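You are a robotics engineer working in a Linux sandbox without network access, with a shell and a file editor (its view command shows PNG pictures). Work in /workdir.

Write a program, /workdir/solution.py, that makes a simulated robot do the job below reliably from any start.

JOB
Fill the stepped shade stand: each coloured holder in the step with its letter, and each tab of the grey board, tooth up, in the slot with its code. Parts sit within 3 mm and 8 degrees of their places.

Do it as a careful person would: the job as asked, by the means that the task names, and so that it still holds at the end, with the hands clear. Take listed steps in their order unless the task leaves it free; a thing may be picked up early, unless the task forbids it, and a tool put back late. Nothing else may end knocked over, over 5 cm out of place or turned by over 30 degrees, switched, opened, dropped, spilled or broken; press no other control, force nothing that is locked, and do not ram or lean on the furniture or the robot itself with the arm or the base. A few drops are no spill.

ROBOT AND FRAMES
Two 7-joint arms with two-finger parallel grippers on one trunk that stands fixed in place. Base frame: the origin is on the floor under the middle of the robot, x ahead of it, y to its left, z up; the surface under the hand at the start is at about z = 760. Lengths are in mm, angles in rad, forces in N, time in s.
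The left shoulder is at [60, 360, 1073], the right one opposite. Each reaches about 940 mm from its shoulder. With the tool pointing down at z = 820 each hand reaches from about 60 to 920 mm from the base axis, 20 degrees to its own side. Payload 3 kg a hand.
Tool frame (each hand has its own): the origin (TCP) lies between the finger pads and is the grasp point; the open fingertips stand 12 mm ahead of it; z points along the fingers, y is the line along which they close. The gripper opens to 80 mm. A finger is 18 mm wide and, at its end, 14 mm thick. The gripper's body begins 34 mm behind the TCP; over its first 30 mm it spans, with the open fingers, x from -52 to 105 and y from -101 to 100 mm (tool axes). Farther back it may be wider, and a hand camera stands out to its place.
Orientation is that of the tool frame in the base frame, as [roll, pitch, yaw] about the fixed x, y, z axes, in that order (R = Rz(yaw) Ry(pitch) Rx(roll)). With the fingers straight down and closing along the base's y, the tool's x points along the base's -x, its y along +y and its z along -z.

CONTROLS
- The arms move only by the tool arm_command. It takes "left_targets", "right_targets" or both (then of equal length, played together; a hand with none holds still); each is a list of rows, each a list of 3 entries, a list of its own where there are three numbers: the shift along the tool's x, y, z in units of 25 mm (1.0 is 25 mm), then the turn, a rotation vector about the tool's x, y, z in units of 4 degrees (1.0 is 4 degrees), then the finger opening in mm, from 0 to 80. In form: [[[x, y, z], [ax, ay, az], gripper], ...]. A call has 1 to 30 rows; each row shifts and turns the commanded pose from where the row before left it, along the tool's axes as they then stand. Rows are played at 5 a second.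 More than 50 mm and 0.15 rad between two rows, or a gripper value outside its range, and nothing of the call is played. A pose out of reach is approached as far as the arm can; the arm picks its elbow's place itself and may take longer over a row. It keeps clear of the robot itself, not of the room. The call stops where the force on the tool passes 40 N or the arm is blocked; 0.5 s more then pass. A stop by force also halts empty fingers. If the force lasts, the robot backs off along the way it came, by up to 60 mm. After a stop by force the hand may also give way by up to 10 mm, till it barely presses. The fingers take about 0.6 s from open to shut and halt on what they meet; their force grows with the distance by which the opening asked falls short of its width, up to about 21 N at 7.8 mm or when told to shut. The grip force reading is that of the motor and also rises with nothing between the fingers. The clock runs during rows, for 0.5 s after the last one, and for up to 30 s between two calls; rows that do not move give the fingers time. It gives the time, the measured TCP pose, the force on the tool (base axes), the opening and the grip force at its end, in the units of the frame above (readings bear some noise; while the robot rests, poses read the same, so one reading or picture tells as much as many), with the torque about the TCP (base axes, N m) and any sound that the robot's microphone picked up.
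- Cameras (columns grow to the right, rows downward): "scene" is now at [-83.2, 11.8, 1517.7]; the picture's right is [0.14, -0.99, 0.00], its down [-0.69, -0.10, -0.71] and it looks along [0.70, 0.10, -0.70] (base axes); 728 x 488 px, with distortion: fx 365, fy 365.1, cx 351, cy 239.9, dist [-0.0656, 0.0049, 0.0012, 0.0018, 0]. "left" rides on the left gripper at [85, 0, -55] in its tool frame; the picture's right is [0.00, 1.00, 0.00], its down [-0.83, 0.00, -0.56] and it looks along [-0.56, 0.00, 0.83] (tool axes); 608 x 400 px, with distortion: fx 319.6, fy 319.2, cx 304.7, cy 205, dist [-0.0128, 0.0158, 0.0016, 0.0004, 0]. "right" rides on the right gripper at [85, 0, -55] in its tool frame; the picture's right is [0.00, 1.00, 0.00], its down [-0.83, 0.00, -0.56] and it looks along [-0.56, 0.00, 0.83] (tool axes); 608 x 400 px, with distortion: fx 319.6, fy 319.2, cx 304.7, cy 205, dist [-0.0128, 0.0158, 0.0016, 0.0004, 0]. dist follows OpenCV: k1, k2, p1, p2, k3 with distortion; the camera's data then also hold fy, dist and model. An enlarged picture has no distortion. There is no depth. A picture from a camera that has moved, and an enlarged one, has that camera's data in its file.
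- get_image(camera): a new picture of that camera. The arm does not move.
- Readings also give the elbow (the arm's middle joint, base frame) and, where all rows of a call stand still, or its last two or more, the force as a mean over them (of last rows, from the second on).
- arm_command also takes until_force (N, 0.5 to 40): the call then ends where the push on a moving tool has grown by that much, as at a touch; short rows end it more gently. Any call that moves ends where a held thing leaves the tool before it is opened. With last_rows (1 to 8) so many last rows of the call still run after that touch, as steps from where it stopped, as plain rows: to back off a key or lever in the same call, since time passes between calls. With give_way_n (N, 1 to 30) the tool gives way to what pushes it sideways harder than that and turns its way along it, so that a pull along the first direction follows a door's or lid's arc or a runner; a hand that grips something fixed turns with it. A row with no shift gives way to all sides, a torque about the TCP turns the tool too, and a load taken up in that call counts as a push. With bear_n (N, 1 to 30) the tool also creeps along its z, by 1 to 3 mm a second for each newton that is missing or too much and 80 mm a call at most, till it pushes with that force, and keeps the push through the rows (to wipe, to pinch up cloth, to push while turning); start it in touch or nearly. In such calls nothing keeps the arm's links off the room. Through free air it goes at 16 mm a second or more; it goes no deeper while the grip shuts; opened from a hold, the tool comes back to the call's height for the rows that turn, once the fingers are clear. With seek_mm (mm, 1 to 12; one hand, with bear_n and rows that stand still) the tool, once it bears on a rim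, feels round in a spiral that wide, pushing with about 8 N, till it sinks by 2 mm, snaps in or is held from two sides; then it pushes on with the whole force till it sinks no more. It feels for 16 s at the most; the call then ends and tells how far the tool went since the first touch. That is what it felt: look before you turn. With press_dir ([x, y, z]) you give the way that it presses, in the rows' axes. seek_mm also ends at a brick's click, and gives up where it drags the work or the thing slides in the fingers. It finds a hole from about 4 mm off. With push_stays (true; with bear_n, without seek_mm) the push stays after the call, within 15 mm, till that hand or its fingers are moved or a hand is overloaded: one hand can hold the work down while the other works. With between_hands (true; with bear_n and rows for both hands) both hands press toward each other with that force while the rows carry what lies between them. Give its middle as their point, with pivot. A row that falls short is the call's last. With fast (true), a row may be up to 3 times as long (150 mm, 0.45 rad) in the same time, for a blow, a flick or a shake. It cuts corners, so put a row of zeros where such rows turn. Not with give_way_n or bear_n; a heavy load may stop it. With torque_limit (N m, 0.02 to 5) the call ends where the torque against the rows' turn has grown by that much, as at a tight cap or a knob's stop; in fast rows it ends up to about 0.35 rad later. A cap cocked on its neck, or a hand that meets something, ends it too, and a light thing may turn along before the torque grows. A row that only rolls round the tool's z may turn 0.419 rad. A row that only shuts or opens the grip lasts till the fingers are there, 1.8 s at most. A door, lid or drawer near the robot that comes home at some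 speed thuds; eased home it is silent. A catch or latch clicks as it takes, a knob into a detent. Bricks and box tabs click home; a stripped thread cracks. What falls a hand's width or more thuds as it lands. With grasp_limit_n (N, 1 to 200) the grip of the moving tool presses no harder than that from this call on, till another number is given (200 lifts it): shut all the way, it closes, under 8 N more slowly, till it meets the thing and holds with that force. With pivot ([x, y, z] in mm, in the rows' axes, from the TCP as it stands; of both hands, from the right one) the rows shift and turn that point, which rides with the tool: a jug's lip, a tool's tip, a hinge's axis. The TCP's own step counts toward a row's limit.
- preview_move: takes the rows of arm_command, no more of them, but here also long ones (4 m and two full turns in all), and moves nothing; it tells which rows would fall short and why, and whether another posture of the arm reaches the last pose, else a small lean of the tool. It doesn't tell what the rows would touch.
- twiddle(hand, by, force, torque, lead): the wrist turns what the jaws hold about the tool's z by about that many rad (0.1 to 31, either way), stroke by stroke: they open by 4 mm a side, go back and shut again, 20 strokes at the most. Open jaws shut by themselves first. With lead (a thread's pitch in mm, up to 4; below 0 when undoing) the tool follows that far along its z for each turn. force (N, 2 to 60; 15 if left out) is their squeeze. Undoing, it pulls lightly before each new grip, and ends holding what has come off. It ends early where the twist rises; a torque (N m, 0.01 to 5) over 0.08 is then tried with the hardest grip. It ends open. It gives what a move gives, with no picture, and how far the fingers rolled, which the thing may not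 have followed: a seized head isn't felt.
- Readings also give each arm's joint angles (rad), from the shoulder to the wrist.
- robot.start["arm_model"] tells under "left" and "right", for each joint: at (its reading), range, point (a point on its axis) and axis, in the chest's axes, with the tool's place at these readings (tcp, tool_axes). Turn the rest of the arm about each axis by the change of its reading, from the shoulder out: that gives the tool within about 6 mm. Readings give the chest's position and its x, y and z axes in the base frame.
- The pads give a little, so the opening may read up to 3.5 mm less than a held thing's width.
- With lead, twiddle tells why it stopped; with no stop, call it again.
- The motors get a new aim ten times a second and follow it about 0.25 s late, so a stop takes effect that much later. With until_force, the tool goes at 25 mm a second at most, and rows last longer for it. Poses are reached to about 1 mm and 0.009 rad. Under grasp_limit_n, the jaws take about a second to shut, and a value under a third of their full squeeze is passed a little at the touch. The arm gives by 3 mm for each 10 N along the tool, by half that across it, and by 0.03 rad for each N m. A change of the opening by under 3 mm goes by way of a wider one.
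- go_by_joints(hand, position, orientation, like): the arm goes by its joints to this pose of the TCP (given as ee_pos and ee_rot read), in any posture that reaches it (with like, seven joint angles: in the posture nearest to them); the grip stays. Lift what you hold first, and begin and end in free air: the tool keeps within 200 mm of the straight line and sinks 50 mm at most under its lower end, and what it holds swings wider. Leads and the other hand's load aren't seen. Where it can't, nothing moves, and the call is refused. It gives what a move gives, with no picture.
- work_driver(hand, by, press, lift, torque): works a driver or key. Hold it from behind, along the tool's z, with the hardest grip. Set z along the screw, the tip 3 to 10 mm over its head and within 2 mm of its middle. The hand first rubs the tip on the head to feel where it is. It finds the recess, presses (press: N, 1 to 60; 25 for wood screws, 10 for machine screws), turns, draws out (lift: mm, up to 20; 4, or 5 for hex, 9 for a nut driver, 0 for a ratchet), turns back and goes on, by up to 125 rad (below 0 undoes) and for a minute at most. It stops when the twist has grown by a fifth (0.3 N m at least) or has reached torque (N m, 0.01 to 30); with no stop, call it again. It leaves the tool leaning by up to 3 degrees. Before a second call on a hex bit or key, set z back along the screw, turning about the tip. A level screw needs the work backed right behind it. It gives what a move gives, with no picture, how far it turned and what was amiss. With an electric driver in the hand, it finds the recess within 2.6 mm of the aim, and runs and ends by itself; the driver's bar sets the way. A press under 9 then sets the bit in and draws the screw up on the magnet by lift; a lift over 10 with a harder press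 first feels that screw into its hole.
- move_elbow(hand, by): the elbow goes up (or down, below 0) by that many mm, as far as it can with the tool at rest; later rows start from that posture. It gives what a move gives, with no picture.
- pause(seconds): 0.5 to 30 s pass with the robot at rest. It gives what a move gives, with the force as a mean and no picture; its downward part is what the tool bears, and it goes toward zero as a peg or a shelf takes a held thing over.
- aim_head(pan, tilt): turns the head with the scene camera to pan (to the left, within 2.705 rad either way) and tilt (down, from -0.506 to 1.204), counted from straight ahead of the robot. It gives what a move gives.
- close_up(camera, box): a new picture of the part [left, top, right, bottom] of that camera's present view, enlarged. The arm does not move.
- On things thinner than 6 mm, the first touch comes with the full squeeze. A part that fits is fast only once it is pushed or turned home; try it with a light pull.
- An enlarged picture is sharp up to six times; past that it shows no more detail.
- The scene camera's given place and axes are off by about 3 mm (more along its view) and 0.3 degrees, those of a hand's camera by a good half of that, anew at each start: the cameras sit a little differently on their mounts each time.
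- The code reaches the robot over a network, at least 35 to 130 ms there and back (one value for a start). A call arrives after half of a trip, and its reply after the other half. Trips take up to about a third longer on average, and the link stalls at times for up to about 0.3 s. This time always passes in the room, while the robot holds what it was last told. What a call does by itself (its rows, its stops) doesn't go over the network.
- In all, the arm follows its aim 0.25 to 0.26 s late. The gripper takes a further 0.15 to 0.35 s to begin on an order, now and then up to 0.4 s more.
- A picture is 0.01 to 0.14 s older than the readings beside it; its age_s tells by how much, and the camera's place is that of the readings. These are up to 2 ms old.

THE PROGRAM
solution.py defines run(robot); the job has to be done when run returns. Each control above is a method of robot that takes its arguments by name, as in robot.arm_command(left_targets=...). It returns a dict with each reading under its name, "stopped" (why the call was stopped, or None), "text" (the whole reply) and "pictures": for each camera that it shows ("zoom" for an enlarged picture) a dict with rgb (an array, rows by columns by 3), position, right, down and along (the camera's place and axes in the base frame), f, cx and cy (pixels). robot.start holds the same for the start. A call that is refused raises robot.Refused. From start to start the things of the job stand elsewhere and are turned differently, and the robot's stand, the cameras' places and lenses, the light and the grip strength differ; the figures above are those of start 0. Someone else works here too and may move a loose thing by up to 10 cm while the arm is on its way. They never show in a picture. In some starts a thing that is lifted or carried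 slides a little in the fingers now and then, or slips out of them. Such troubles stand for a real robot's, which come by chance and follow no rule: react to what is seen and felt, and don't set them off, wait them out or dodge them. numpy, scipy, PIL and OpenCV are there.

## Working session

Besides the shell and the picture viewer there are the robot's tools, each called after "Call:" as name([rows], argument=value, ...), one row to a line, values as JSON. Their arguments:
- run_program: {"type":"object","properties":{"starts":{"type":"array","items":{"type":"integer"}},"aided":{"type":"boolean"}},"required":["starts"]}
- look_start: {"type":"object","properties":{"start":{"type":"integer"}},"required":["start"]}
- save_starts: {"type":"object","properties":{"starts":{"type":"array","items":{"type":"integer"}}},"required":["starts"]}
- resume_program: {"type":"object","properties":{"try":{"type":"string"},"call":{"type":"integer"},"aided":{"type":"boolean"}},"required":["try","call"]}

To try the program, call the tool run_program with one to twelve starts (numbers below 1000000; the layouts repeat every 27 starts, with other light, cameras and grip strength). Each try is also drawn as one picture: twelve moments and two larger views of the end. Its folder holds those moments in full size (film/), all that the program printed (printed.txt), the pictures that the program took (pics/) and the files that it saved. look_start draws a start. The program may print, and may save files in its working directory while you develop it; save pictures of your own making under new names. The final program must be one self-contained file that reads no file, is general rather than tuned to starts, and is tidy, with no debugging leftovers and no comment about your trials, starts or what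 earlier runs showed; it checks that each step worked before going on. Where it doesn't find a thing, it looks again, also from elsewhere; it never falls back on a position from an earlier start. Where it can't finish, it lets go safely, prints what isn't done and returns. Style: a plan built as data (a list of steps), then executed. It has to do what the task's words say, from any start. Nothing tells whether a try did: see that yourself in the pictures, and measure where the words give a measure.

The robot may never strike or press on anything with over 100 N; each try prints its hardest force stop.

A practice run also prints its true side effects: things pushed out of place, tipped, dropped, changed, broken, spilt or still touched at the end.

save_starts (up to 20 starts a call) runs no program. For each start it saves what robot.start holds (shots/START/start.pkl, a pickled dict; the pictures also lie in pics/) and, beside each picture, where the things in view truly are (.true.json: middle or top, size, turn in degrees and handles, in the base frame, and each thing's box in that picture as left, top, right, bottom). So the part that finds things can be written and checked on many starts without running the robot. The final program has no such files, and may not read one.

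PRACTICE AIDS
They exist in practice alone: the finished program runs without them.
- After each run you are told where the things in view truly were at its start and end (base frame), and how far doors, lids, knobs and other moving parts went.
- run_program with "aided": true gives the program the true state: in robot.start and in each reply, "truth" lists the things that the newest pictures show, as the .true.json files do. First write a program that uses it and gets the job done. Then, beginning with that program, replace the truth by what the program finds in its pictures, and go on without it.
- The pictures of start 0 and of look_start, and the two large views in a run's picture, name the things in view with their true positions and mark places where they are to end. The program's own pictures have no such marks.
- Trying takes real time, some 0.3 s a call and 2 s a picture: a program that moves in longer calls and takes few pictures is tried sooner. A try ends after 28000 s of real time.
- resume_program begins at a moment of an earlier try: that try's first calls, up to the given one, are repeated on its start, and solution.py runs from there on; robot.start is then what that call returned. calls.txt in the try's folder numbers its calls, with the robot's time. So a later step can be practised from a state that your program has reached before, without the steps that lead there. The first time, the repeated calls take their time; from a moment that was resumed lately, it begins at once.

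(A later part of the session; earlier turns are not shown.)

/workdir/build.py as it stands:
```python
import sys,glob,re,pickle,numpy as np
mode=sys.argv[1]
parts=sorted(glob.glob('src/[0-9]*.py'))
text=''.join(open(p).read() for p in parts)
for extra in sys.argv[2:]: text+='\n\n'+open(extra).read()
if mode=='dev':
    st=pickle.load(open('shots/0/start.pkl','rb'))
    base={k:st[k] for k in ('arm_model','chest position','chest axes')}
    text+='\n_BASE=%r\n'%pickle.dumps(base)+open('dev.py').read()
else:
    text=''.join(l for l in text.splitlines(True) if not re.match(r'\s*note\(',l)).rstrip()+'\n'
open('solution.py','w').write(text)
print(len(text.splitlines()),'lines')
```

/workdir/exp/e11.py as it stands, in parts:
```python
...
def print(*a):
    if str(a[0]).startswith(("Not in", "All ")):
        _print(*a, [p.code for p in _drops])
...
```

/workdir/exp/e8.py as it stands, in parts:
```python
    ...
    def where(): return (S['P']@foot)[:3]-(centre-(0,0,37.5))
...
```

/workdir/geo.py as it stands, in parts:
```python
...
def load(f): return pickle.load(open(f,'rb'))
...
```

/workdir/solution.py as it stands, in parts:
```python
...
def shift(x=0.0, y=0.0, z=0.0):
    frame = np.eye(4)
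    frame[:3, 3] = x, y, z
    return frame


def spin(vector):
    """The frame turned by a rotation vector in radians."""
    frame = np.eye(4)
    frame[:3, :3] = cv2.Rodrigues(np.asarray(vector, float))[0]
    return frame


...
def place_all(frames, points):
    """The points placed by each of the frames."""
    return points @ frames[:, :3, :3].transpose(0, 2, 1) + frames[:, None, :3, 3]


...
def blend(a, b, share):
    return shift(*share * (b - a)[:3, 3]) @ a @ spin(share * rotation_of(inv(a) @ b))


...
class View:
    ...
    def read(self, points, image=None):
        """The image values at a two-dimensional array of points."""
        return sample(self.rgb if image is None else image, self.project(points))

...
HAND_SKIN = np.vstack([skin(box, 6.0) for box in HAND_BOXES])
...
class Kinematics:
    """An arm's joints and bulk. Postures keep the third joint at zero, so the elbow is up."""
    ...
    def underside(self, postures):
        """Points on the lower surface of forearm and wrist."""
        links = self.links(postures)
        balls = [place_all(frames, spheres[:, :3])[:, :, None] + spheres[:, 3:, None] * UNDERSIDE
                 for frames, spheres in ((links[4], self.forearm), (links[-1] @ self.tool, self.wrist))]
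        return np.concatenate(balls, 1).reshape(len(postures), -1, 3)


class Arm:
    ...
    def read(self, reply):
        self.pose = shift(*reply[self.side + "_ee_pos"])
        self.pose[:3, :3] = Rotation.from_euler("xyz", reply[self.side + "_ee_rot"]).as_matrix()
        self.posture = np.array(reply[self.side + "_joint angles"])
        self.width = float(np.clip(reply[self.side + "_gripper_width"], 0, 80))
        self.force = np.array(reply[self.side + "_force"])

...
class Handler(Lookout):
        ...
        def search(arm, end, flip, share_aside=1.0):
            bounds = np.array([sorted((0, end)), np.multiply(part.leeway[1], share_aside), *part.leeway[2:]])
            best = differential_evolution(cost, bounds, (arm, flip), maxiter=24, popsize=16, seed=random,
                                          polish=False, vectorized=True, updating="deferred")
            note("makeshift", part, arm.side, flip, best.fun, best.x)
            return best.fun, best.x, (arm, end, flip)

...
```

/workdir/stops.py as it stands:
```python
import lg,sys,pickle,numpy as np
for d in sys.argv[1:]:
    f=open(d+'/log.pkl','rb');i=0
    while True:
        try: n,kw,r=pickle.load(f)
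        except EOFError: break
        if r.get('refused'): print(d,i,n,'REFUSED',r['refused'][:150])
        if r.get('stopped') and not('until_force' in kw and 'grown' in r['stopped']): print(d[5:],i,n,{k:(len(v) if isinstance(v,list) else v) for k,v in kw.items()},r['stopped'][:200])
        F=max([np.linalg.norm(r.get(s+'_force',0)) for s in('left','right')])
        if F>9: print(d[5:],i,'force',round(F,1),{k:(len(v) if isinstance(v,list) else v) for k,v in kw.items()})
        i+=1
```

Call:
run_program(starts=[1302,1306,1312,1316], aided=true)

```text
start 1302: the program ran to its end; ended at 663 s after 398 calls; force stops 0; side effects: none; picture: runs/039_start1302/film.png
truly, at the start (base frame, mm): sample tab middle [698.0, 152.0, 794.0], turned -90.0 degrees; sample tab middle [750.0, 186.0, 794.0], turned -90.0 degrees; sample tab middle [698.0, -98.0, 794.0], turned -90.0 degrees; sample tab middle [750.0, -132.0, 794.0], turned -90.0 degrees; tab holder middle [720.0, -238.0, 775.0], turned -113.0 degrees; sample tab middle [698.0, -166.0, 794.0], turned -90.0 degrees; sample tab middle [750.0, 118.0, 794.0], turned -90.0 degrees; sample tab middle [750.0, -166.0, 794.0], turned -90.0 degrees; sample tab middle [698.0, 186.0, 794.0], turned -90.0 degrees; tab holder middle [673.0, 295.0, 772.0], turned 23.0 degrees; sample tab middle [750.0, -98.0, 794.0], turned -90.0 degrees; sample tab middle [698.0, -132.0, 794.0], turned -90.0 degrees; sample tab middle [698.0, 118.0, 794.0], turned -90.0 degrees; sample tab middle [750.0, 152.0, 794.0], turned -90.0 degrees; tab holder middle [602.0, -19.0, 778.0], turned -179.0 degrees; pink flask lid middle [738.0, -343.0, 975.0], turned -90.0 degrees
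truly, at the end (base frame, mm): sample tab middle [689.0, 47.0, 814.0], turned -90.0 degrees; sample tab middle [689.0, 22.0, 814.0], turned -90.0 degrees; sample tab middle [689.0, -3.0, 814.0], turned -90.0 degrees; sample tab middle [689.0, -28.0, 814.0], turned -90.0 degrees; tab holder middle [683.0, 10.0, 788.0], turned -90.0 degrees; sample tab middle [728.0, 47.0, 825.0], turned -90.0 degrees; sample tab middle [728.0, 22.0, 825.0], turned -90.0 degrees; sample tab middle [727.0, -3.0, 825.0], turned -90.0 degrees; sample tab middle [727.0, -28.0, 825.0], turned -90.0 degrees; tab holder middle [722.0, 10.0, 799.0], turned -90.0 degrees; sample tab middle [766.0, 47.0, 836.0], turned -90.0 degrees; sample tab middle [766.0, 22.0, 836.0], turned -90.0 degrees; sample tab middle [766.0, -3.0, 836.0], turned -90.0 degrees; sample tab middle [766.0, -28.0, 836.0], turned -89.0 degrees; tab holder middle [760.0, 10.0, 810.0], turned -90.0 degrees; pink flask lid middle [738.0, -342.0, 975.0], turned -91.0 degrees
truly, parts that move: lamp head turns from 0 (shut) to 35 (open) degrees: -0 at the start, -0 to -0 on the way, -0 at the end; powder jar lid turns from 0 (shut) to 170 (open) degrees: 128 at the start, 128 to 128 on the way, 128 at the end; tweezers slide lock slides from 0 (shut) to 80 (open) mm: 0 at the start, 0 to 0 on the way, 0 at the end
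All holders and tabs are in their places.

start 1306: the program ran to its end; ended at 558 s after 361 calls; force stops 0; side effects: none; picture: runs/039_start1306/film.png
truly, at the start (base frame, mm): sample tab middle [648.0, 252.0, 794.0], turned -90.0 degrees; sample tab middle [700.0, 286.0, 794.0], turned -90.0 degrees; sample tab middle [648.0, 2.0, 794.0], turned -90.0 degrees; sample tab middle [700.0, -32.0, 794.0], turned -90.0 degrees; tab holder middle [563.0, -111.0, 776.0], turned 72.0 degrees; sample tab middle [648.0, -66.0, 794.0], turned -90.0 degrees; sample tab middle [700.0, 218.0, 794.0], turned -90.0 degrees; sample tab middle [700.0, -66.0, 794.0], turned -90.0 degrees; sample tab middle [648.0, 286.0, 794.0], turned -90.0 degrees; tab holder middle [619.0, 397.0, 772.0], turned -19.0 degrees; sample tab middle [700.0, 2.0, 794.0], turned -90.0 degrees; sample tab middle [648.0, -32.0, 794.0], turned -90.0 degrees; sample tab middle [648.0, 218.0, 794.0], turned -90.0 degrees; sample tab middle [700.0, 252.0, 794.0], turned -90.0 degrees; tab holder middle [565.0, 110.0, 778.0], turned -90.0 degrees; pink flask lid middle [688.0, -243.0, 975.0], turned -90.0 degrees
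truly, at the end (base frame, mm): sample tab middle [639.0, 148.0, 814.0], turned -90.0 degrees; sample tab middle [639.0, 123.0, 814.0], turned -90.0 degrees; sample tab middle [640.0, 98.0, 814.0], turned -90.0 degrees; sample tab middle [639.0, 73.0, 814.0], turned -90.0 degrees; tab holder middle [633.0, 110.0, 788.0], turned -90.0 degrees; sample tab middle [678.0, 147.0, 825.0], turned -90.0 degrees; sample tab middle [677.0, 122.0, 825.0], turned -90.0 degrees; sample tab middle [678.0, 97.0, 825.0], turned -90.0 degrees; sample tab middle [678.0, 72.0, 825.0], turned -90.0 degrees; tab holder middle [672.0, 110.0, 799.0], turned -90.0 degrees; sample tab middle [716.0, 147.0, 836.0], turned -90.0 degrees; sample tab middle [716.0, 123.0, 836.0], turned -90.0 degrees; sample tab middle [716.0, 98.0, 836.0], turned -90.0 degrees; sample tab middle [716.0, 73.0, 836.0], turned -90.0 degrees; tab holder middle [709.0, 110.0, 810.0], turned -90.0 degrees; pink flask lid middle [688.0, -243.0, 975.0], turned -90.0 degrees
truly, parts that move: lamp head turns from 0 (shut) to 35 (open) degrees: -0 at the start, -0 to -0 on the way, -0 at the end; powder jar lid turns from 0 (shut) to 170 (open) degrees: 128 at the start, 128 to 128 on the way, 128 at the end; tweezers slide lock slides from 0 (shut) to 80 (open) mm: 0 at the start, 0 to 0 on the way, 0 at the end
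tab B3: something is in the way of the fingers
All holders and tabs are in their places.

start 1312: the program ran to its end; ended at 550 s after 343 calls; force stops 0; side effects: none; picture: runs/039_start1312/film.png
truly, at the start (base frame, mm): sample tab middle [748.0, 252.0, 794.0], turned -90.0 degrees; sample tab middle [800.0, 286.0, 794.0], turned -90.0 degrees; sample tab middle [748.0, 2.0, 794.0], turned -90.0 degrees; sample tab middle [800.0, -32.0, 794.0], turned -90.0 degrees; tab holder middle [673.0, -68.0, 778.0], turned 158.0 degrees; sample tab middle [748.0, -66.0, 794.0], turned -90.0 degrees; sample tab middle [800.0, 218.0, 794.0], turned -90.0 degrees; sample tab middle [800.0, -66.0, 794.0], turned -90.0 degrees; sample tab middle [748.0, 286.0, 794.0], turned -90.0 degrees; tab holder middle [641.0, 279.0, 778.0], turned 79.0 degrees; sample tab middle [800.0, 2.0, 794.0], turned -90.0 degrees; sample tab middle [748.0, -32.0, 794.0], turned -90.0 degrees; sample tab middle [748.0, 218.0, 794.0], turned -90.0 degrees; sample tab middle [800.0, 252.0, 794.0], turned -90.0 degrees; tab holder middle [737.0, -157.0, 772.0], turned -8.0 degrees; lamp head middle [823.0, 540.0, 1257.0], turned to -0.0 degrees (shut 0.0, open 35.0)
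truly, at the end (base frame, mm): sample tab middle [740.0, 147.0, 814.0], turned -90.0 degrees; sample tab middle [740.0, 122.0, 814.0], turned -90.0 degrees; sample tab middle [740.0, 97.0, 814.0], turned -90.0 degrees; sample tab middle [740.0, 72.0, 814.0], turned -90.0 degrees; tab holder middle [734.0, 110.0, 788.0], turned -90.0 degrees; sample tab middle [778.0, 147.0, 825.0], turned -90.0 degrees; sample tab middle [778.0, 123.0, 825.0], turned -90.0 degrees; sample tab middle [778.0, 97.0, 825.0], turned -90.0 degrees; sample tab middle [778.0, 73.0, 825.0], turned -90.0 degrees; tab holder middle [772.0, 110.0, 799.0], turned -90.0 degrees; sample tab middle [816.0, 147.0, 836.0], turned -90.0 degrees; sample tab middle [816.0, 122.0, 836.0], turned -90.0 degrees; sample tab middle [816.0, 97.0, 836.0], turned -90.0 degrees; sample tab middle [816.0, 73.0, 836.0], turned -90.0 degrees; tab holder middle [810.0, 110.0, 810.0], turned -90.0 degrees
truly, parts that move: lamp head turns from 0 (shut) to 35 (open) degrees: -0 at the start, -0 to -0 on the way, -0 at the end; lamp button slides from 0 (shut) to 3 (open) mm: -0 at the start, -0 to -0 on the way, -0 at the end; powder jar lid turns from 0 (shut) to 170 (open) degrees: 128 at the start, 128 to 128 on the way, 128 at the end; tweezers slide lock slides from 0 (shut) to 80 (open) mm: 0 at the start, 0 to 0 on the way, 0 at the end
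All holders and tabs are in their places.

start 1316: the program ran to its end; ended at 652 s after 392 calls; force stops 0; side effects: none; picture: runs/039_start1316/film.png
truly, at the start (base frame, mm): sample tab middle [748.0, 52.0, 794.0], turned -90.0 degrees; sample tab middle [800.0, 86.0, 794.0], turned -90.0 degrees; sample tab middle [748.0, -198.0, 794.0], turned -90.0 degrees; sample tab middle [800.0, -232.0, 794.0], turned -90.0 degrees; tab holder middle [699.0, -243.0, 778.0], turned -98.0 degrees; sample tab middle [748.0, -266.0, 794.0], turned -90.0 degrees; sample tab middle [800.0, 18.0, 794.0], turned -90.0 degrees; sample tab middle [800.0, -266.0, 794.0], turned -90.0 degrees; sample tab middle [748.0, 86.0, 794.0], turned -90.0 degrees; tab holder middle [793.0, 181.0, 772.0], turned 133.0 degrees; sample tab middle [800.0, -198.0, 794.0], turned -90.0 degrees; sample tab middle [748.0, -232.0, 794.0], turned -90.0 degrees; sample tab middle [748.0, 18.0, 794.0], turned -90.0 degrees; sample tab middle [800.0, 52.0, 794.0], turned -90.0 degrees; tab holder middle [671.0, -71.0, 778.0], turned 103.0 degrees; lamp head middle [823.0, 340.0, 1257.0], turned to -0.0 degrees (shut 0.0, open 35.0)
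truly, at the end (base frame, mm): sample tab middle [740.0, -52.0, 814.0], turned -90.0 degrees; sample tab middle [740.0, -78.0, 814.0], turned -91.0 degrees; sample tab middle [740.0, -102.0, 814.0], turned -90.0 degrees; sample tab middle [740.0, -127.0, 814.0], turned -90.0 degrees; tab holder middle [734.0, -90.0, 788.0], turned -90.0 degrees; sample tab middle [778.0, -52.0, 825.0], turned -90.0 degrees; sample tab middle [778.0, -78.0, 825.0], turned -90.0 degrees; sample tab middle [778.0, -102.0, 825.0], turned -90.0 degrees; sample tab middle [778.0, -127.0, 825.0], turned -90.0 degrees; tab holder middle [772.0, -90.0, 799.0], turned -90.0 degrees; sample tab middle [816.0, -52.0, 836.0], turned -90.0 degrees; sample tab middle [816.0, -77.0, 836.0], turned -90.0 degrees; sample tab middle [816.0, -102.0, 836.0], turned -90.0 degrees; sample tab middle [816.0, -127.0, 836.0], turned -90.0 degrees; tab holder middle [810.0, -90.0, 810.0], turned -90.0 degrees; pink flask lid middle [788.0, -443.0, 975.0], turned -90.0 degrees
truly, parts that move: lamp head turns from 0 (shut) to 35 (open) degrees: -0 at the start, -0 to -0 on the way, -0 at the end; lamp button slides from 0 (shut) to 3 (open) mm: -0 at the start, -0 to -0 on the way, -0 at the end; tweezers slide lock slides from 0 (shut) to 80 (open) mm: 0 at the start, 0 to 0 on the way, 0 at the end; powder jar lid turns from 0 (shut) to 170 (open) degrees: 128 at the start, 128 to 128 on the way, 128 at the end
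All holders and tabs are in their places.
```

```bash
cd /workdir && python3 build.py final && md5sum solution.py && grep -n -B4 -A3 TROUBLE runs/039_start1306/notes.txt | cut -c1-220; python3 stops.py runs/039_start13* | head -30; python3 - <<'E'
import pickle,numpy as np,re
d='runs/039_start1306'
n0=int(re.search(r'\[(\d+) t[\d.]+\] TROUBLE',open(d+'/notes.txt').read()).group(1))
f=open(d+'/log.pkl','rb')
for i in range(n0+2):
    n,kw,r=pickle.load(f)
    if i>=n0-3:
        s='left' if 'left_targets' in kw or kw.get('camera')=='left' else 'right'
        print(i,n,{k:(len(v) if isinstance(v,list) else v) for k,v in kw.items()},r.get('t'),r.get(s+'_ee_pos'),r.get(s+'_force'),r.get('stopped'),r.get(s+'_joint angles'))
E
```

```text
2353 lines
852dd17255d3a1820bffc704b7b6819f  solution.py
136-[218 t334.4] STEP free the tabs that would be boxed in
137-[218 t334.4] STEP put a tab into holder B
138-[218 t334.4] leg tab B3 left [0.0, 0.0, 40.0] [0.0, 0.0, -1.0] 9.6 [6.1, -12.5, 10.0]
139-[221 t339.8] carrier the board 0.8 [0.46, 0.77, 0.03] 0.0
140:[222 t342.6] TROUBLE tab B3 something is in the way of the fingers
141-[223 t343.6] watch left [671.55, 220.06, 784.44] 0.14 [649.43, 220.12, 969.25] -0.01 15.09
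142-[225 t346.8] carrier the stand 0.85 [0.24, 0.2, 0.0] 0.29
143-[225 t346.8] carrier the board 0.82 [-0.66, -0.08, -0.01] 0.0
039_start1302 122 arm_command {'right_targets': 7, 'until_force': 4} stopped in row 7 (right hand): the force on the tool changed by as much as was asked; the commanded pose now lies on the row's line, as far along as the tool got
039_start1302 169 arm_command {'left_targets': 4, 'until_force': 4} stopped in row 4 (left hand): the force on the tool changed by as much as was asked; the commanded pose now lies on the row's line, as far along as the tool got
039_start1302 186 arm_command {'right_targets': 10, 'until_force': 4} stopped in row 10 (right hand): the force on the tool changed by as much as was asked; the commanded pose now lies on the row's line, as far along as the tool got
039_start1302 234 arm_command {'left_targets': 7, 'until_force': 4} stopped in row 4 (left hand): the force on the tool changed by as much as was asked; the commanded pose now lies on the row's line, as far along as the tool got
039_start1302 258 arm_command {'right_targets': 10, 'until_force': 4} stopped in row 10 (right hand): the force on the tool changed by as much as was asked; the commanded pose now lies on the row's line, as far along as the tool got
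039_start1302 305 arm_command {'left_targets': 7, 'until_force': 4} stopped in row 5 (left hand): the force on the tool changed by as much as was asked; the commanded pose now lies on the row's line, as far along as the tool got
039_start1302 343 arm_command {'right_targets': 10, 'until_force': 4} stopped in row 8 (right hand): the force on the tool changed by as much as was asked; the commanded pose now lies on the row's line, as far along as the tool got
039_start1302 358 arm_command {'right_targets': 10, 'until_force': 4} stopped in row 10 (right hand): the force on the tool changed by as much as was asked; the commanded pose now lies on the row's line, as far along as the tool got
039_start1302 374 arm_command {'left_targets': 10, 'until_force': 4} stopped in row 8 (left hand): the force on the tool changed by as much as was asked; the commanded pose now lies on the row's line, as far along as the tool got
039_start1302 391 arm_command {'left_targets': 10, 'until_force': 4} stopped in row 10 (left hand): the force on the tool changed by as much as was asked; the commanded pose now lies on the row's line, as far along as the tool got
039_start1306 128 arm_command {'left_targets': 4, 'until_force': 4} stopped in row 4 (left hand): the force on the tool changed by as much as was asked; the commanded pose now lies on the row's line, as far along as the tool got
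039_start1306 163 arm_command {'left_targets': 10, 'until_force': 4} stopped in row 10 (left hand): the force on the tool changed by as much as was asked; the commanded pose now lies on the row's line, as far along as the tool got
039_start1306 240 arm_command {'left_targets': 10, 'until_force': 4} stopped in row 10 (left hand): the force on the tool changed by as much as was asked; the commanded pose now lies on the row's line, as far along as the tool got
039_start1306 254 arm_command {'left_targets': 8, 'until_force': 4} stopped in row 7 (left hand): the force on the tool changed by as much as was asked; the commanded pose now lies on the row's line, as far along as the tool got
039_start1306 301 arm_command {'left_targets': 10, 'until_force': 4} stopped in row 10 (left hand): the force on the tool changed by as much as was asked; the commanded pose now lies on the row's line, as far along as the tool got
039_start1306 321 arm_command {'left_targets': 10, 'until_force': 4} stopped in row 10 (left hand): the force on the tool changed by as much as was asked; the commanded pose now lies on the row's line, as far along as the tool got
039_start1306 338 arm_command {'left_targets': 10, 'until_force': 4} stopped in row 10 (left hand): the force on the tool changed by as much as was asked; the commanded pose now lies on the row's line, as far along as the tool got
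039_start1306 353 arm_command {'left_targets': 10, 'until_force': 4} stopped in row 10 (left hand): the force on the tool changed by as much as was asked; the commanded pose now lies on the row's line, as far along as the tool got
039_start1312 162 arm_command {'right_targets': 10, 'until_force': 4} stopped in row 10 (right hand): the force on the tool changed by as much as was asked; the commanded pose now lies on the row's line, as far along as the tool got
039_start1312 237 arm_command {'left_targets': 10, 'until_force': 4} stopped in row 10 (left hand): the force on the tool changed by as much as was asked; the commanded pose now lies on the row's line, as far along as the tool got
039_start1312 253 arm_command {'right_targets': 10, 'until_force': 4} stopped in row 10 (right hand): the force on the tool changed by as much as was asked; the commanded pose now lies on the row's line, as far along as the tool got
039_start1312 297 arm_command {'left_targets': 10, 'until_force': 4} stopped in row 10 (left hand): the force on the tool changed by as much as was asked; the commanded pose now lies on the row's line, as far along as the tool got
039_start1312 310 arm_command {'left_targets': 9, 'until_force': 4} stopped in row 9 (left hand): the force on the tool changed by as much as was asked; the commanded pose now lies on the row's line, as far along as the tool got
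039_start1312 323 arm_command {'left_targets': 10, 'until_force': 4} stopped in row 10 (left hand): the force on the tool changed by as much as was asked; the commanded pose now lies on the row's line, as far along as the tool got
039_start1312 336 arm_command {'left_targets': 10, 'until_force': 4} stopped in row 10 (left hand): the force on the tool changed by as much as was asked; the commanded pose now lies on the row's line, as far along as the tool got
039_start1316 111 arm_command {'right_targets': 4, 'until_force': 4} stopped in row 4 (right hand): the force on the tool changed by as much as was asked; the commanded pose now lies on the row's line, as far along as the tool got
039_start1316 170 arm_command {'right_targets': 10, 'until_force': 4} stopped in row 10 (right hand): the force on the tool changed by as much as was asked; the commanded pose now lies on the row's line, as far along as the tool got
039_start1316 246 arm_command {'right_targets': 10, 'until_force': 4} stopped in row 10 (right hand): the force on the tool changed by as much as was asked; the commanded pose now lies on the row's line, as far along as the tool got
039_start1316 317 arm_command {'right_targets': 10, 'until_force': 4} stopped in row 8 (right hand): the force on the tool changed by as much as was asked; the commanded pose now lies on the row's line, as far along as the tool got
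039_start1316 333 arm_command {'right_targets': 10, 'until_force': 4} stopped in row 10 (right hand): the force on the tool changed by as much as was asked; the commanded pose now lies on the row's line, as far along as the tool got
219 arm_command {'left_targets': 7} 338.8 [695.9, -66.4, 845.8] [0.0, -0.1, -0.4] None [0.63, 0.969, -0.061, 1.157, 0.061, 1.016, 0.569]
220 arm_command {'left_targets': 2} 339.8 [701.0, -66.8, 850.9] [0.4, -0.2, -0.5] None [0.621, 0.986, -0.056, 1.11, 0.063, 1.051, 0.555]
221 close_up {'camera': 'left', 'box': 4} None None None None None
222 arm_command {'left_targets': 10, 'until_force': 5} 342.6 [703.1, -66.1, 809.6] [0.5, -0.1, -0.1] None [0.621, 1.061, -0.058, 1.086, 0.061, 0.997, 0.565]
223 arm_command {'left_targets': 2} 343.6 [703.5, -63.8, 852.5] [-0.2, 0.3, 0.3] None [0.62, 0.981, -0.059, 1.114, 0.058, 1.045, 0.564]
```

```bash
cd /workdir && grep -n "A3" runs/036_start22/notes.txt | grep -v "label" | cut -c1-200 | head -50; echo; cat runs/036_start22/printed.txt | cut -c1-160 | head -30
```

```text
34:[97 t147.1] codes ['C3', 'A1', 'B4', 'B2', 'C4', 'A2', 'A3', 'C2', 'B1', 'C1', 'A4', 'B3'] [0.87, 0.86, 0.8, 0.83, 0.86, 0.86, 0.89, 0.82, 0.8, 0.82, 0.88, 0.83] True
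103:[166 t273.9] leg tab A3 right [0.0, 0.0, 36.88] [0.0, 0.13, -0.99] 3.0 [6.1, -12.5, 10.0]
105:[171 t283.2] gripped tab A3 2.8 0.28 -0.31 [-0.7, -0.3, 0.5]
107:[173 t286.8] DROP tab A3 1 6 [7.31, -75.93, 88.67]
108:[174 t288.0] TROUBLE tab A3 dropped on purpose
113:[181 t303.7] inspect tab A3 0.23 [1.38, 1.19, -0.59] [-1.41, -1.22, -1.18]
115:[184 t306.8] inspect tab A3 0.36 [-2.85, 0.16, 0.06] [-1.09, 0.5, -0.68]
117:[186 t309.1] inspect tab A3 0.3 [-1.92, -2.24, 0.15] [-2.04, 0.26, -0.92]
136:[212 t353.8] makeshift tab A3 left -90 3.86 [-0.17, 0.63, 2.99, -32.34, -0.08, 0.35]
137:[212 t353.8] makeshift tab A3 left 90 1.96 [-0.1, 0.05, 2.44, 5.45, 9.72, 0.35]
138:[212 t353.8] makeshift tab A3 left -90 4.65 [0.02, 0.2, 1.8, 47.76, 4.14, 0.36]
139:[212 t353.8] makeshift tab A3 left 90 2.52 [0.0, 0.25, 1.85, 1.19, 6.5, 0.31]
140:[212 t353.8] makeshift tab A3 right -90 3.06 [-0.03, -2.04, 2.59, -10.35, -3.89, 0.44]
141:[212 t353.8] makeshift tab A3 right 90 3.17 [-0.17, -0.08, 2.77, 15.48, 0.56, 0.44]
142:[212 t353.8] makeshift tab A3 right -90 2.35 [0.08, -0.88, 2.82, -0.92, 1.07, 0.21]
143:[212 t353.8] makeshift tab A3 right 90 3.17 [0.0, 0.73, 2.03, 21.2, 2.16, 0.33]
144:[212 t353.8] makeshift tab A3 left -90 8.45 [-0.34, 2.92, 2.03, -14.49, 34.52, 0.41]
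145:[212 t353.8] makeshift tab A3 left 90 8.22 [-0.28, -22.59, 2.1, 2.35, 3.53, 0.48]
146:[212 t353.8] makeshift tab A3 left -90 52.65 [0.05, 22.58, 1.58, -35.95, 0.18, 0.39]
147:[212 t353.8] makeshift tab A3 left 90 50.91 [0.07, -16.54, 2.69, 5.92, 6.67, 0.43]
148:[212 t353.8] makeshift tab A3 right -90 5.4 [-0.16, -0.12, 1.12, 4.95, 0.86, 0.09]
149:[212 t353.8] makeshift tab A3 right 90 5.87 [-0.23, 0.58, 0.98, 12.77, 0.91, 0.4]
150:[212 t353.8] makeshift tab A3 right -90 8.78 [0.02, 19.3, 2.95, -0.17, -24.08, 0.2]
151:[212 t353.8] makeshift tab A3 right 90 8.51 [0.03, -19.4, 2.4, -0.95, -21.86, 0.44]
152:[212 t353.8] makeshift tab A3 left -90 5.22 [-0.67, 5.04, 2.42, -31.0, 3.26, 0.44]
153:[212 t353.8] makeshift tab A3 left 90 4.29 [-0.69, 0.31, 2.05, 24.04, 5.09, 0.48]
154:[212 t353.8] makeshift tab A3 left -90 51.02 [0.01, 19.89, 1.83, -25.26, 9.29, 0.36]
155:[212 t353.8] makeshift tab A3 left 90 50.61 [0.0, -16.1, 2.68, 28.47, 4.59, -0.05]
156:[212 t353.8] makeshift tab A3 right -90 2.67 [-0.41, 0.85, 2.81, -0.92, 0.89, 0.16]
157:[212 t353.8] makeshift tab A3 right 90 4.06 [-0.52, -0.28, 2.44, 25.28, 2.75, -0.24]
158:[212 t353.8] makeshift tab A3 right -90 50.38 [0.04, 19.94, 2.18, -18.41, 5.97, 0.22]
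159:[212 t353.8] makeshift tab A3 right 90 50.18 [0.09, -20.57, 2.97, 15.94, 1.88, 0.43]
160:[212 t353.8] TROUBLE put a tab into holder A no hand has room to take tab A3 to its place
183:[246 t438.5] makeshift tab A3 left -90 3.9 [-0.1, 0.0, 2.91, -29.88, -0.11, 0.49]
184:[246 t438.5] makeshift tab A3 left 90 3.07 [-0.11, -1.25, 2.42, 15.51, 1.62, 0.46]
185:[246 t438.5] makeshift tab A3 left -90 5.18 [0.01, 0.59, 1.2, -31.94, 0.61, 0.46]
186:[246 t438.5] makeshift tab A3 left 90 3.29 [0.0, -1.14, 2.58, 18.82, 2.93, 0.09]
187:[246 t438.5] makeshift tab A3 right -90 3.88 [-0.31, -0.27, 2.08, -23.7, -5.29, 0.36]
188:[246 t438.5] makeshift tab A3 right 90 3.06 [-0.1, -0.47, 2.45, 17.51, 1.14, 0.33]
189:[246 t438.5] makeshift tab A3 right -90 2.36 [0.17, 0.51, 2.86, 1.2, 0.35, 0.43]
190:[246 t438.5] makeshift tab A3 right 90 3.43 [0.14, -2.55, 1.71, 21.47, 2.8, 0.38]
191:[246 t438.5] leg tab A3 right [0.0, 10.92, 32.26] [-0.0, -1.0, 0.01] 3.0 [-41.5, 0.0, 4.8]
192:[250 t463.4] hover tab A3 0.39 [0.12, -3.06, 0.11] [0.16, 0.33, -1.36]
194:[252 t468.1] inspect tab A3 0.91 [0.44, 0.57, 0.4] [-1.58, -0.21, -0.79]
195:[252 t468.1] leg tab A3 right [-0.0, 10.32, 29.41] [0.0, -0.97, -0.26] 3.0 [-41.5, 0.0, 4.8]
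196:[254 t472.5] hover tab A3 0.35 [0.04, 0.03, 0.08] [-0.29, -0.2, 0.14]
198:[257 t478.0] inspect tab A3 0.91 [-0.27, -0.0, 0.17] [-0.09, -0.07, -0.01]
199:[257 t478.0] leg tab A3 right [-0.0, 10.32, 29.41] [0.0, -0.97, -0.26] 3.0 [-41.5, -0.0, 4.8]
200:[259 t482.6] hover tab A3 0.26 [0.11, -1.98, 0.14] [0.04, 0.31, 1.04]
202:[261 t486.9] inspect tab A3 0.91 [-0.08, -0.04, 0.07] [-0.4, -0.07, 0.0]

Not in place: tab A3, tab B3, tab C2 ['A3', 'B3', 'C2']
```

```bash
cd /workdir && python3 - <<'E'
import pickle,numpy as np,re
d='runs/039_start1302'
f=open(d+'/log.pkl','rb');i=0;last=None
while True:
    try: n,kw,r=pickle.load(f)
    except EOFError: break
    tr=r.get('truth')
    if tr:
        items=tr if isinstance(tr,list) else sum((v if isinstance(v,list) else [v] for v in tr.values()),[])
        for t in items:
            if 'flask' in str(t.get('name','')) and 'lid' in t['name']:
                k=(str(t.get('middle')),str(t.get('turn',t.get('turn_deg'))))
                if k!=last: print(i,{a:b for a,b in t.items() if a!='box'});last=k
    F=max([np.linalg.norm(r.get(s+'_force',0)) for s in('left','right')])
    if F>2 and 'until_force' not in kw: print(i,'force',round(F,1),{k:(len(v) if isinstance(v,list) else v) for k,v in kw.items()},r['right_ee_pos'])
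    i+=1
E
grep -n "leg\|makeshift\|way up" runs/039_start1302/notes.txt | grep -v "way up 0.0 0.0 0.0 0\|way up 0 0 0 0" | cut -c1-150 | head -30
```

```text
0 {'name': 'pink flask lid', 'centre': [738.0, -343.0, 975.0], 'size': [73.0, 73.0, 40.0], 'yaw': -90.0, 'tilt': 0, 'foot_top_z': [955.0, 995.0]}
111 force 2.2 {'right_targets': 2} [695.6, -244.3, 782.8]
247 force 2.0 {'right_targets': 25} [748.6, -166.3, 847.6]
354 force 2.0 {'right_targets': 8} [765.0, 22.2, 871.4]
51:[104 t152.3] makeshift holder A left -90 88.3 [-0.05, -16.63, 4.06, 17.46, -45.93, -14.7]
52:[104 t152.3] makeshift holder A left 90 400.97 [-0.48, -1.19, 0.39, 0.6, 2.64, -0.42]
53:[104 t152.3] makeshift holder A left -90 74.98 [0.74, -2.53, 3.92, 15.99, -28.43, -19.01]
54:[104 t152.3] makeshift holder A left 90 75.51 [0.62, 7.57, 4.94, 9.74, -41.09, -17.87]
55:[104 t152.3] makeshift holder A right -90 16.19 [-0.73, -18.72, 0.64, 14.98, 0.67, -3.13]
56:[104 t152.3] makeshift holder A right 90 9.18 [-0.46, 20.58, 0.24, -3.14, 0.05, -1.59]
57:[104 t152.3] makeshift holder A right -90 66.65 [0.77, -21.79, 4.11, 0.14, 16.87, -7.39]
58:[104 t152.3] makeshift holder A right 90 20.87 [0.03, 20.17, 4.0, -6.71, 5.8, -6.1]
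59:[104 t152.3] leg holder A right [-0.0, -21.07, 21.25] [-0.0, 0.0, -1.0] 24.0 [-52.0, -135.0, 0.0]
72:[126 t204.7] leg holder A right [0.0, -20.0, 28.0] [0.0, 0.0, -1.0] 24.0 [-6.0, 0.0, 10.0]
85:[141 t231.4] leg holder B left [0.0, -20.0, 28.0] [0.0, -0.0, -1.0] 24.0 [32.0, 0.0, 21.0]
99:[158 t266.0] leg holder C left [0.0, 0.0, 28.0] [0.0, -0.0, -1.0] 24.0 [70.0, 0.0, 32.0]
112:[173 t295.7] leg tab A4 right [0.0, 0.0, 46.0] [0.13, 0.0, -0.99] 9.6 [6.1, -37.5, 10.0]
125:[190 t328.0] leg tab A3 right [0.0, 0.0, 37.5] [0.0, 0.0, -1.0] 3.0 [6.1, -12.5, 10.0]
136:[206 t352.0] leg tab A1 left [0.0, 0.0, 37.5] [0.0, -0.0, -1.0] 3.0 [6.1, 37.5, 10.0]
147:[222 t379.0] leg tab A2 left [0.0, 0.0, 37.5] [0.0, -0.0, -1.0] 3.0 [6.1, 12.5, 10.0]
166:[244 t409.1] leg tab B3 right [0.0, 0.0, 40.0] [0.13, 0.0, -0.99] 9.6 [6.1, -12.5, 10.0]
178:[262 t440.9] leg tab B1 right [0.0, 0.0, 37.5] [0.0, 0.0, -1.0] 3.0 [6.1, 37.5, 10.0]
189:[277 t464.6] leg tab B2 left [0.0, 0.0, 37.5] [0.0, -0.0, -1.0] 3.0 [6.1, 12.5, 10.0]
201:[292 t493.1] leg tab B4 left [0.0, 0.0, 37.5] [0.0, -0.0, -1.0] 3.0 [6.1, -37.5, 10.0]
216:[314 t522.6] leg tab C1 right [0.0, 0.0, 46.0] [-0.26, 0.0, -0.97] 9.6 [8.0, -176.0, 0.0]
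227:[332 t553.2] leg tab C1 right [0.0, 0.0, 36.25] [0.0, 0.26, -0.97] 3.0 [6.1, 37.5, 10.0]
238:[347 t576.4] leg tab C2 right [0.0, 0.0, 36.88] [0.0, 0.13, -0.99] 3.0 [6.1, 12.5, 10.0]
249:[362 t600.9] leg tab C3 left [0.0, 0.0, 36.88] [0.0, -0.13, -0.99] 3.0 [6.1, -12.5, 10.0]
260:[378 t628.7] leg tab C4 left [0.0, 0.0, 36.88] [0.0, -0.13, -0.99] 3.0 [6.1, -37.5, 10.0]
```

```bash
cd /workdir && cat > t90.py <<'E'
# nearest approach of the hands to the flask, along the commanded rows
import pickle,sys,numpy as np,importlib.util
spec=importlib.util.spec_from_file_location('S','/workdir/solution.py');S=importlib.util.module_from_spec(spec);spec.loader.exec_module(S)
from scipy.spatial.transform import Rotation as R
def pose(r,s):
    p=S.shift(*r[s+'_ee_pos']);p[:3,:3]=R.from_euler('xyz',r[s+'_ee_rot']).as_matrix();return p
def sd(P,c):
    rad=np.hypot(P[...,0]-c[0],P[...,1]-c[1])-36.5; up=P[...,2]-995
    return np.where((rad<0)&(up<0),np.maximum(rad,up),np.hypot(np.maximum(rad,0),np.maximum(up,0)))
import re
for d in sys.argv[1:]:
    b=eval(re.search(r'\] board (\[.*?\])',open(d+'/notes.txt').read()).group(1))
    c=(round(b[0],-1)+48,round(b[1],-1)-353)
    f=open(d+'/log.pkl','rb');n,kw,r=pickle.load(f);i=0
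    M={s:S.Kinematics(r,s) for s in S.SIDES};prev=r;out=[]
    while True:
        try: n,kw,r=pickle.load(f)
        except EOFError: break
        i+=1
        if 'right_ee_pos' not in r: continue
        if n=='arm_command' and 'right_targets' in kw:
            at=pose(prev,'right');fr=[]
            for t,a,g in kw['right_targets']:
                nx=at@S.shift(*np.multiply(t,25))@S.spin(np.radians(a)*4)
                fr+=[S.blend(at,nx,k/4) for k in range(1,5)];at=nx
            if r['stopped']: fr=[]
            fr.append(pose(r,'right'));fr=np.array(fr)
            D=sd(S.place_all(fr,S.HAND_SKIN),c);k,j=np.unravel_index(D.argmin(),D.shape)
            q=np.linspace(prev['right_joint angles'],r['right_joint angles'],2)
            w=M['right'].wrist;Dw=(sd(S.place_all(fr,w[:,:3]),c)-w[:,3]).min()
            out.append((round(min(D.min(),Dw),1),i,f'{k}/{len(fr)}',round(D.min(),1),S.HAND_SKIN[j].round().tolist(),'wrist',round(Dw,1),'arm',round(sd(M['right'].underside(q),c).min(),1)))
        prev=r
    print(d)
    for o in sorted(out)[:int(__import__('os').environ.get('N',3))]: print('   ',*o)
E
N=12 python3 t90.py runs/039_start1302; python3 t90.py runs/039_start130[6] runs/039_start131* runs/034_start*
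```

```text
runs/039_start1302
    5.0 115 20/21 5.0 [21.0, -83.0, -108.0] wrist 14.5 arm 15.4
    5.0 116 0/97 5.0 [21.0, -83.0, -108.0] wrist 18.1 arm 18.7
    6.1 114 4/5 6.1 [21.0, -83.0, -108.0] wrist 14.2 arm 14.9
    6.4 112 4/5 6.4 [21.0, -83.0, -108.0] wrist 14.2 arm 14.9
    6.4 113 0/5 6.4 [21.0, -83.0, -108.0] wrist 14.2 arm 14.9
    6.7 110 39/41 6.7 [21.0, -83.0, -108.0] wrist 15.5 arm 16.1
    6.9 111 3/9 6.9 [21.0, -83.0, -108.0] wrist 15.5 arm 16.1
    9.9 108 8/9 9.9 [21.0, -83.0, -108.0] wrist 21.1 arm 21.2
    10.0 107 89/101 10.0 [21.0, -83.0, -108.0] wrist 21.0 arm 23.5
    18.1 337 19/21 18.1 [110.0, -15.0, -83.0] wrist 39.4 arm 39.9
    18.2 336 4/5 18.2 [110.0, -15.0, -83.0] wrist 39.3 arm 39.8
    18.4 333 56/57 18.4 [110.0, -15.0, -83.0] wrist 53.6 arm 55.1
runs/039_start1306
    50.8 80 22/85 50.8 [3.0, -101.0, -34.0] wrist 112.3 arm 271.2
    90.4 64 33/109 90.4 [21.0, -101.0, -34.0] wrist 170.9 arm 172.9
    91.3 2 11/61 91.3 [-21.0, -101.0, -34.0] wrist 160.7 arm 215.3
runs/039_start1312
    21.2 167 20/85 21.2 [-21.0, -101.0, -34.0] wrist 93.5 arm 235.7
    22.6 80 23/89 22.6 [-21.0, -101.0, -34.0] wrist 97.3 arm 222.3
    27.0 258 19/89 27.0 [-21.0, -101.0, -34.0] wrist 114.1 arm 190.1
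runs/039_start1316
    23.9 221 44/81 23.9 [-15.0, -101.0, -34.0] wrist 110.8 arm 158.5
    34.3 283 8/9 34.3 [110.0, -15.0, -83.0] wrist 91.5 arm 94.0
    34.3 284 0/5 34.3 [110.0, -15.0, -83.0] wrist 91.5 arm 94.0
runs/034_start1089
    7.8 109 9/13 7.8 [21.0, 101.0, -34.0] wrist 85.8 arm 79.0
    8.0 108 120/121 8.0 [21.0, 101.0, -34.0] wrist 86.0 arm 85.7
    9.3 111 0/121 9.3 [21.0, 101.0, -34.0] wrist 70.2 arm 79.0
runs/034_start1116
    9.3 108 40/41 9.3 [21.0, 101.0, -34.0] wrist 86.7 arm 54.0
    9.3 109 0/5 9.3 [21.0, 101.0, -34.0] wrist 86.7 arm 53.9
    9.3 110 19/21 9.3 [21.0, 101.0, -34.0] wrist 86.7 arm 53.9
runs/034_start1201
    19.9 153 24/77 19.9 [-21.0, -101.0, -34.0] wrist 92.8 arm 263.9
    22.0 79 24/81 22.0 [-21.0, -101.0, -34.0] wrist 91.5 arm 274.8
    35.7 217 36/37 35.7 [-3.0, -104.0, -128.0] wrist 87.6 arm 86.0
runs/034_start1202
    23.4 166 20/85 23.4 [-21.0, -101.0, -34.0] wrist 98.4 arm 237.9
    25.2 81 22/85 25.2 [-21.0, -101.0, -34.0] wrist 97.4 arm 225.7
    30.2 243 18/89 30.2 [-21.0, -101.0, -34.0] wrist 119.0 arm 193.9
runs/034_start1203
    20.1 190 27/85 20.1 [-21.0, -101.0, -34.0] wrist 96.6 arm 295.1
    21.5 249 21/85 21.5 [-21.0, -101.0, -34.0] wrist 99.2 arm 224.2
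    25.5 79 23/85 25.5 [-21.0, -101.0, -34.0] wrist 102.2 arm 249.0
runs/034_start1204
    21.7 171 20/85 21.7 [-21.0, -101.0, -34.0] wrist 94.0 arm 235.0
    22.6 81 23/89 22.6 [-21.0, -101.0, -34.0] wrist 96.9 arm 215.2
    28.9 245 18/89 28.9 [-21.0, -101.0, -34.0] wrist 117.6 arm 189.9
runs/034_start1205
    20.5 267 20/89 20.5 [-21.0, -101.0, -34.0] wrist 100.0 arm 192.9
    21.0 79 22/85 21.0 [-21.0, -101.0, -34.0] wrist 95.4 arm 220.1
    21.5 190 20/85 21.5 [-21.0, -101.0, -34.0] wrist 94.0 arm 238.5
runs/034_start2000
    18.0 285 56/57 18.0 [110.0, -15.0, -83.0] wrist 53.3 arm 54.0
    18.0 287 0/41 18.0 [110.0, -15.0, -83.0] wrist 39.8 arm 40.4
    18.9 288 4/5 18.9 [110.0, -15.0, -83.0] wrist 40.7 arm 40.4
runs/034_start4008
    18.2 104 35/37 18.2 [-54.0, -17.0, -82.0] wrist 19.3 arm 21.6
    18.5 102 40/41 18.5 [-54.0, -17.0, -44.0] wrist 24.7 arm 24.3
    18.8 107 20/21 18.8 [-54.0, -17.0, -44.0] wrist 20.2 arm 20.0
runs/034_start9015
    18.3 79 23/89 18.3 [-21.0, -101.0, -34.0] wrist 93.4 arm 220.0
    19.1 125 27/89 19.1 [-54.0, -17.0, -44.0] wrist 63.0 arm 159.6
    20.3 171 20/85 20.3 [-21.0, -101.0, -34.0] wrist 92.4 arm 226.2
```

```bash
cd /workdir && cat exp/e11.py; for p in 0:A4 22:C2 14:A1 5:A1 5:B1 19:B3; do s=${p%:*}; t=${p#*:}; echo "== $p"; grep "tab $t" runs/036_start$s/notes.txt | grep -v "label\|makeshift\|inspect\|held\|both" | sed "s/tab $t//; s/ t[0-9.]*\]/]/" | cut -c1-130 | sed -n '/DROP/,$p' | head -16; done
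```

```text
_rng = np.random.default_rng()
_put = Handler.put
_drops = []
def _drop_put(self, arm, berth):
    part = self.held
    if not isinstance(part, Tab) or part.mishaps or _rng.random() < 0.68 or len(_drops) > 2 or berth is not self.homes[part]:
        return _put(self, arm, berth)
    _drops.append(part)
    goal = raised(berth.frame @ self.grip.frame, berth.depth + 12)
    carried = np.vstack([both_fingers(FINGER_SKIN, 3), place(inv(self.grip.frame), part.shape.skin)])
    frames, _ = self.terrain(part).route(arm.model, [arm.aim, goal], carried)
    rows, ends = zip(*list(arm.rows_through(frames, PACE))[:30])
    k = _rng.integers(0, max(1, len(rows) - 2))
    for row in rows[k:]:
        row[2] = arm.width + 6
    arm.read(self.robot.arm_command(**{arm.side + "_targets": list(rows)}))
    arm.aim = arm.pose
    note("DROP", part, k, len(rows), (inv(self.board.frame) @ ends[k] @ inv(self.grip.frame))[:3, 3])
    arm.set_fingers(0.0)
    raise Trouble("dropped on purpose")
Handler.put = _drop_put
_print = print
def print(*a):
    if str(a[0]).startswith(("Not in", "All ")):
        _print(*a, [p.code for p in _drops])
VAIN_SEARCH = 6
_bring = Handler.bring
def _b(self, part, berth):
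    try:
        _bring(self, part, berth)
    except Trouble as t:
        if "no hand has room" in str(t): part.mishaps += 4
        raise
Handler.bring = _b
== 0:A4
[154] DROP  1 7 [60.06, -141.75, 68.59]
[155] TROUBLE  dropped on purpose
[176] TROUBLE put a tab into holder A no hand has room to take  to its place
[380] TROUBLE put a tab into holder A no hand has room to take  to its place
[380] TROUBLE put a tab into holder A no hand has room to take  to its place
== 22:C2
[683] DROP  4 8 [71.03, -21.35, 79.41]
[684] TROUBLE  dropped on purpose
[736] TROUBLE put a tab into holder C no hand has room to take  to its place
[779] TROUBLE put a tab into holder C no hand has room to take  to its place
[779] TROUBLE put a tab into holder C no hand has room to take  to its place
== 14:A1
[188] DROP  2 6 [7.6, 107.33, 69.11]
[189] TROUBLE  dropped on purpose
[207] drag  254.31 left [779.18, 225.65, 787.52] [0.0, -0.26, -0.97] 90.2 [60.0, 0.21, 0.0]
[207] drag  176.9 left [772.45, 233.32, 789.67] [0.26, -0.33, -0.91] 5.44 [-60.0, -0.21, 0.0]
[223] drag  189.29 left [806.93, 231.6, 789.67] [0.2, -0.37, -0.91] -4.56 [60.0, 0.21, 0.0]
[223] drag  132.2 left [771.73, 231.47, 789.67] [0.2, -0.37, -0.91] -4.56 [-60.0, -0.21, 0.0]
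[223] TROUBLE put a tab into holder A no hand has room to take  to its place
[252] drag  161.52 left [790.49, 227.13, 789.67] [0.02, -0.42, -0.91] 34.96 [60.0, 0.21, 0.0]
[252] drag  130.57 left [771.73, 231.47, 789.67] [0.2, -0.37, -0.91] -4.56 [-60.0, -0.21, 0.0]
[266] TROUBLE put a tab into holder A no hand has room to take  to its place
[266] TROUBLE put a tab into holder A no hand has room to take  to its place
== 5:A1
[219] DROP  2 6 [6.94, 107.36, 69.19]
[220] TROUBLE  dropped on purpose
[275] TROUBLE put a tab into holder A no hand has room to take  to its place
[307] drag  242.68 left [767.49, 264.26, 790.73] [0.26, 0.0, -0.97] -179.96 [-0.04, 60.0, 0.0]
[307] drag  14.68 left [767.5, 246.66, 790.73] [0.26, 0.0, -0.97] 0.04 [0.02, -30.0, 0.0]
[333] drag  243.36 left [767.38, 264.6, 790.86] [0.26, 0.0, -0.97] -178.92 [-1.14, 59.99, 0.0]
[333] drag  13.0 left [768.07, 235.54, 793.01] [0.39, 0.16, -0.91] -34.15 [0.57, -29.99, 0.0]
[370] leg  left [-0.0, 13.94, 15.12] [0.0, -0.85, -0.53] 3.0 [-80.5, 135.0, 4.8]
[373] hover  0.89 [-0.35, -0.1, -0.11] [0.41, -0.11, 0.03]
[378] gripped  0.0 2.49 -0.84 [2.6, -3.8, 7.2]
[378] TROUBLE  tab A1 is not properly between the fingers
[405] TROUBLE put a tab into holder A no hand has room to take  to its place
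== 5:B1
[459] DROP  2 9 [19.83, -141.63, 70.13]
[460] TROUBLE  dropped on purpose
[496] drag  256.13 right [813.19, -12.0, 792.03] [0.38, 0.19, -0.91] 83.63 [44.86, -39.84, 0.0]
[496] drag  300.52 left [813.19, -12.0, 792.03] [0.38, 0.19, -0.91] 83.63 [-44.86, 39.84, 0.0]
[496] drag  125.26 right [813.19, -12.0, 792.03] [0.38, 0.19, -0.91] 83.63 [22.43, -19.92, 0.0]
[496] drag  183.79 right [795.0, 0.56, 789.87] [0.01, 0.26, -0.97] 88.39 [-22.43, 19.92, 0.0]
[510] TROUBLE put a tab into holder B no hand has room to take  to its place
[555] drag  274.05 right [817.49, -16.01, 792.03] [0.42, -0.03, -0.91] -126.37 [44.86, -39.84, 0.0]
[555] drag  180.13 right [809.33, -8.18, 792.03] [0.07, 0.41, -0.91] 23.15 [-44.86, 39.84, 0.0]
[555] drag  82.87 right [818.97, -19.67, 792.03] [0.38, -0.17, -0.91] -146.37 [22.43, -19.92, 0.0]
[555] TROUBLE put a tab into holder B no hand has room to take  to its place
[555] drag  274.05 right [817.49, -16.01, 792.03] [0.42, -0.03, -0.91] -126.37 [44.86, -39.84, 0.0]
[555] drag  180.13 right [809.33, -8.18, 792.03] [0.07, 0.41, -0.91] 23.15 [-44.86, 39.84, 0.0]
[555] drag  82.87 right [818.97, -19.67, 792.03] [0.38, -0.17, -0.91] -146.37 [22.43, -19.92, 0.0]
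[555] TROUBLE put a tab into holder B no hand has room to take  to its place
== 19:B3
[292] DROP  1 6 [56.78, -110.24, 70.14]
[293] TROUBLE  dropped on purpose
[333] drag  106.81 right [721.18, -158.04, 787.9] [0.26, 0.01, -0.97] -177.06 [-1.54, 29.96, 0.0]
[351] drag  120.95 right [715.52, -186.95, 786.92] [0.3, -0.16, -0.94] 62.94 [3.08, -59.92, 0.0]
[351] drag  98.73 right [721.18, -158.04, 787.9] [0.26, 0.01, -0.97] -177.06 [-1.54, 29.96, 0.0]
[351] TROUBLE put a tab into holder B no hand has room to take  to its place
[505] drag  148.86 right [721.18, -158.04, 787.9] [0.26, 0.01, -0.97] -177.06 [-1.54, 29.96, 0.0]
[521] TROUBLE put a tab into holder B no hand has room to take  to its place
[521] TROUBLE put a tab into holder B no hand has room to take  to its place
```

```bash
cd /workdir && cmp solution.py solution_037.py.bak && echo same
```

```text
same
```

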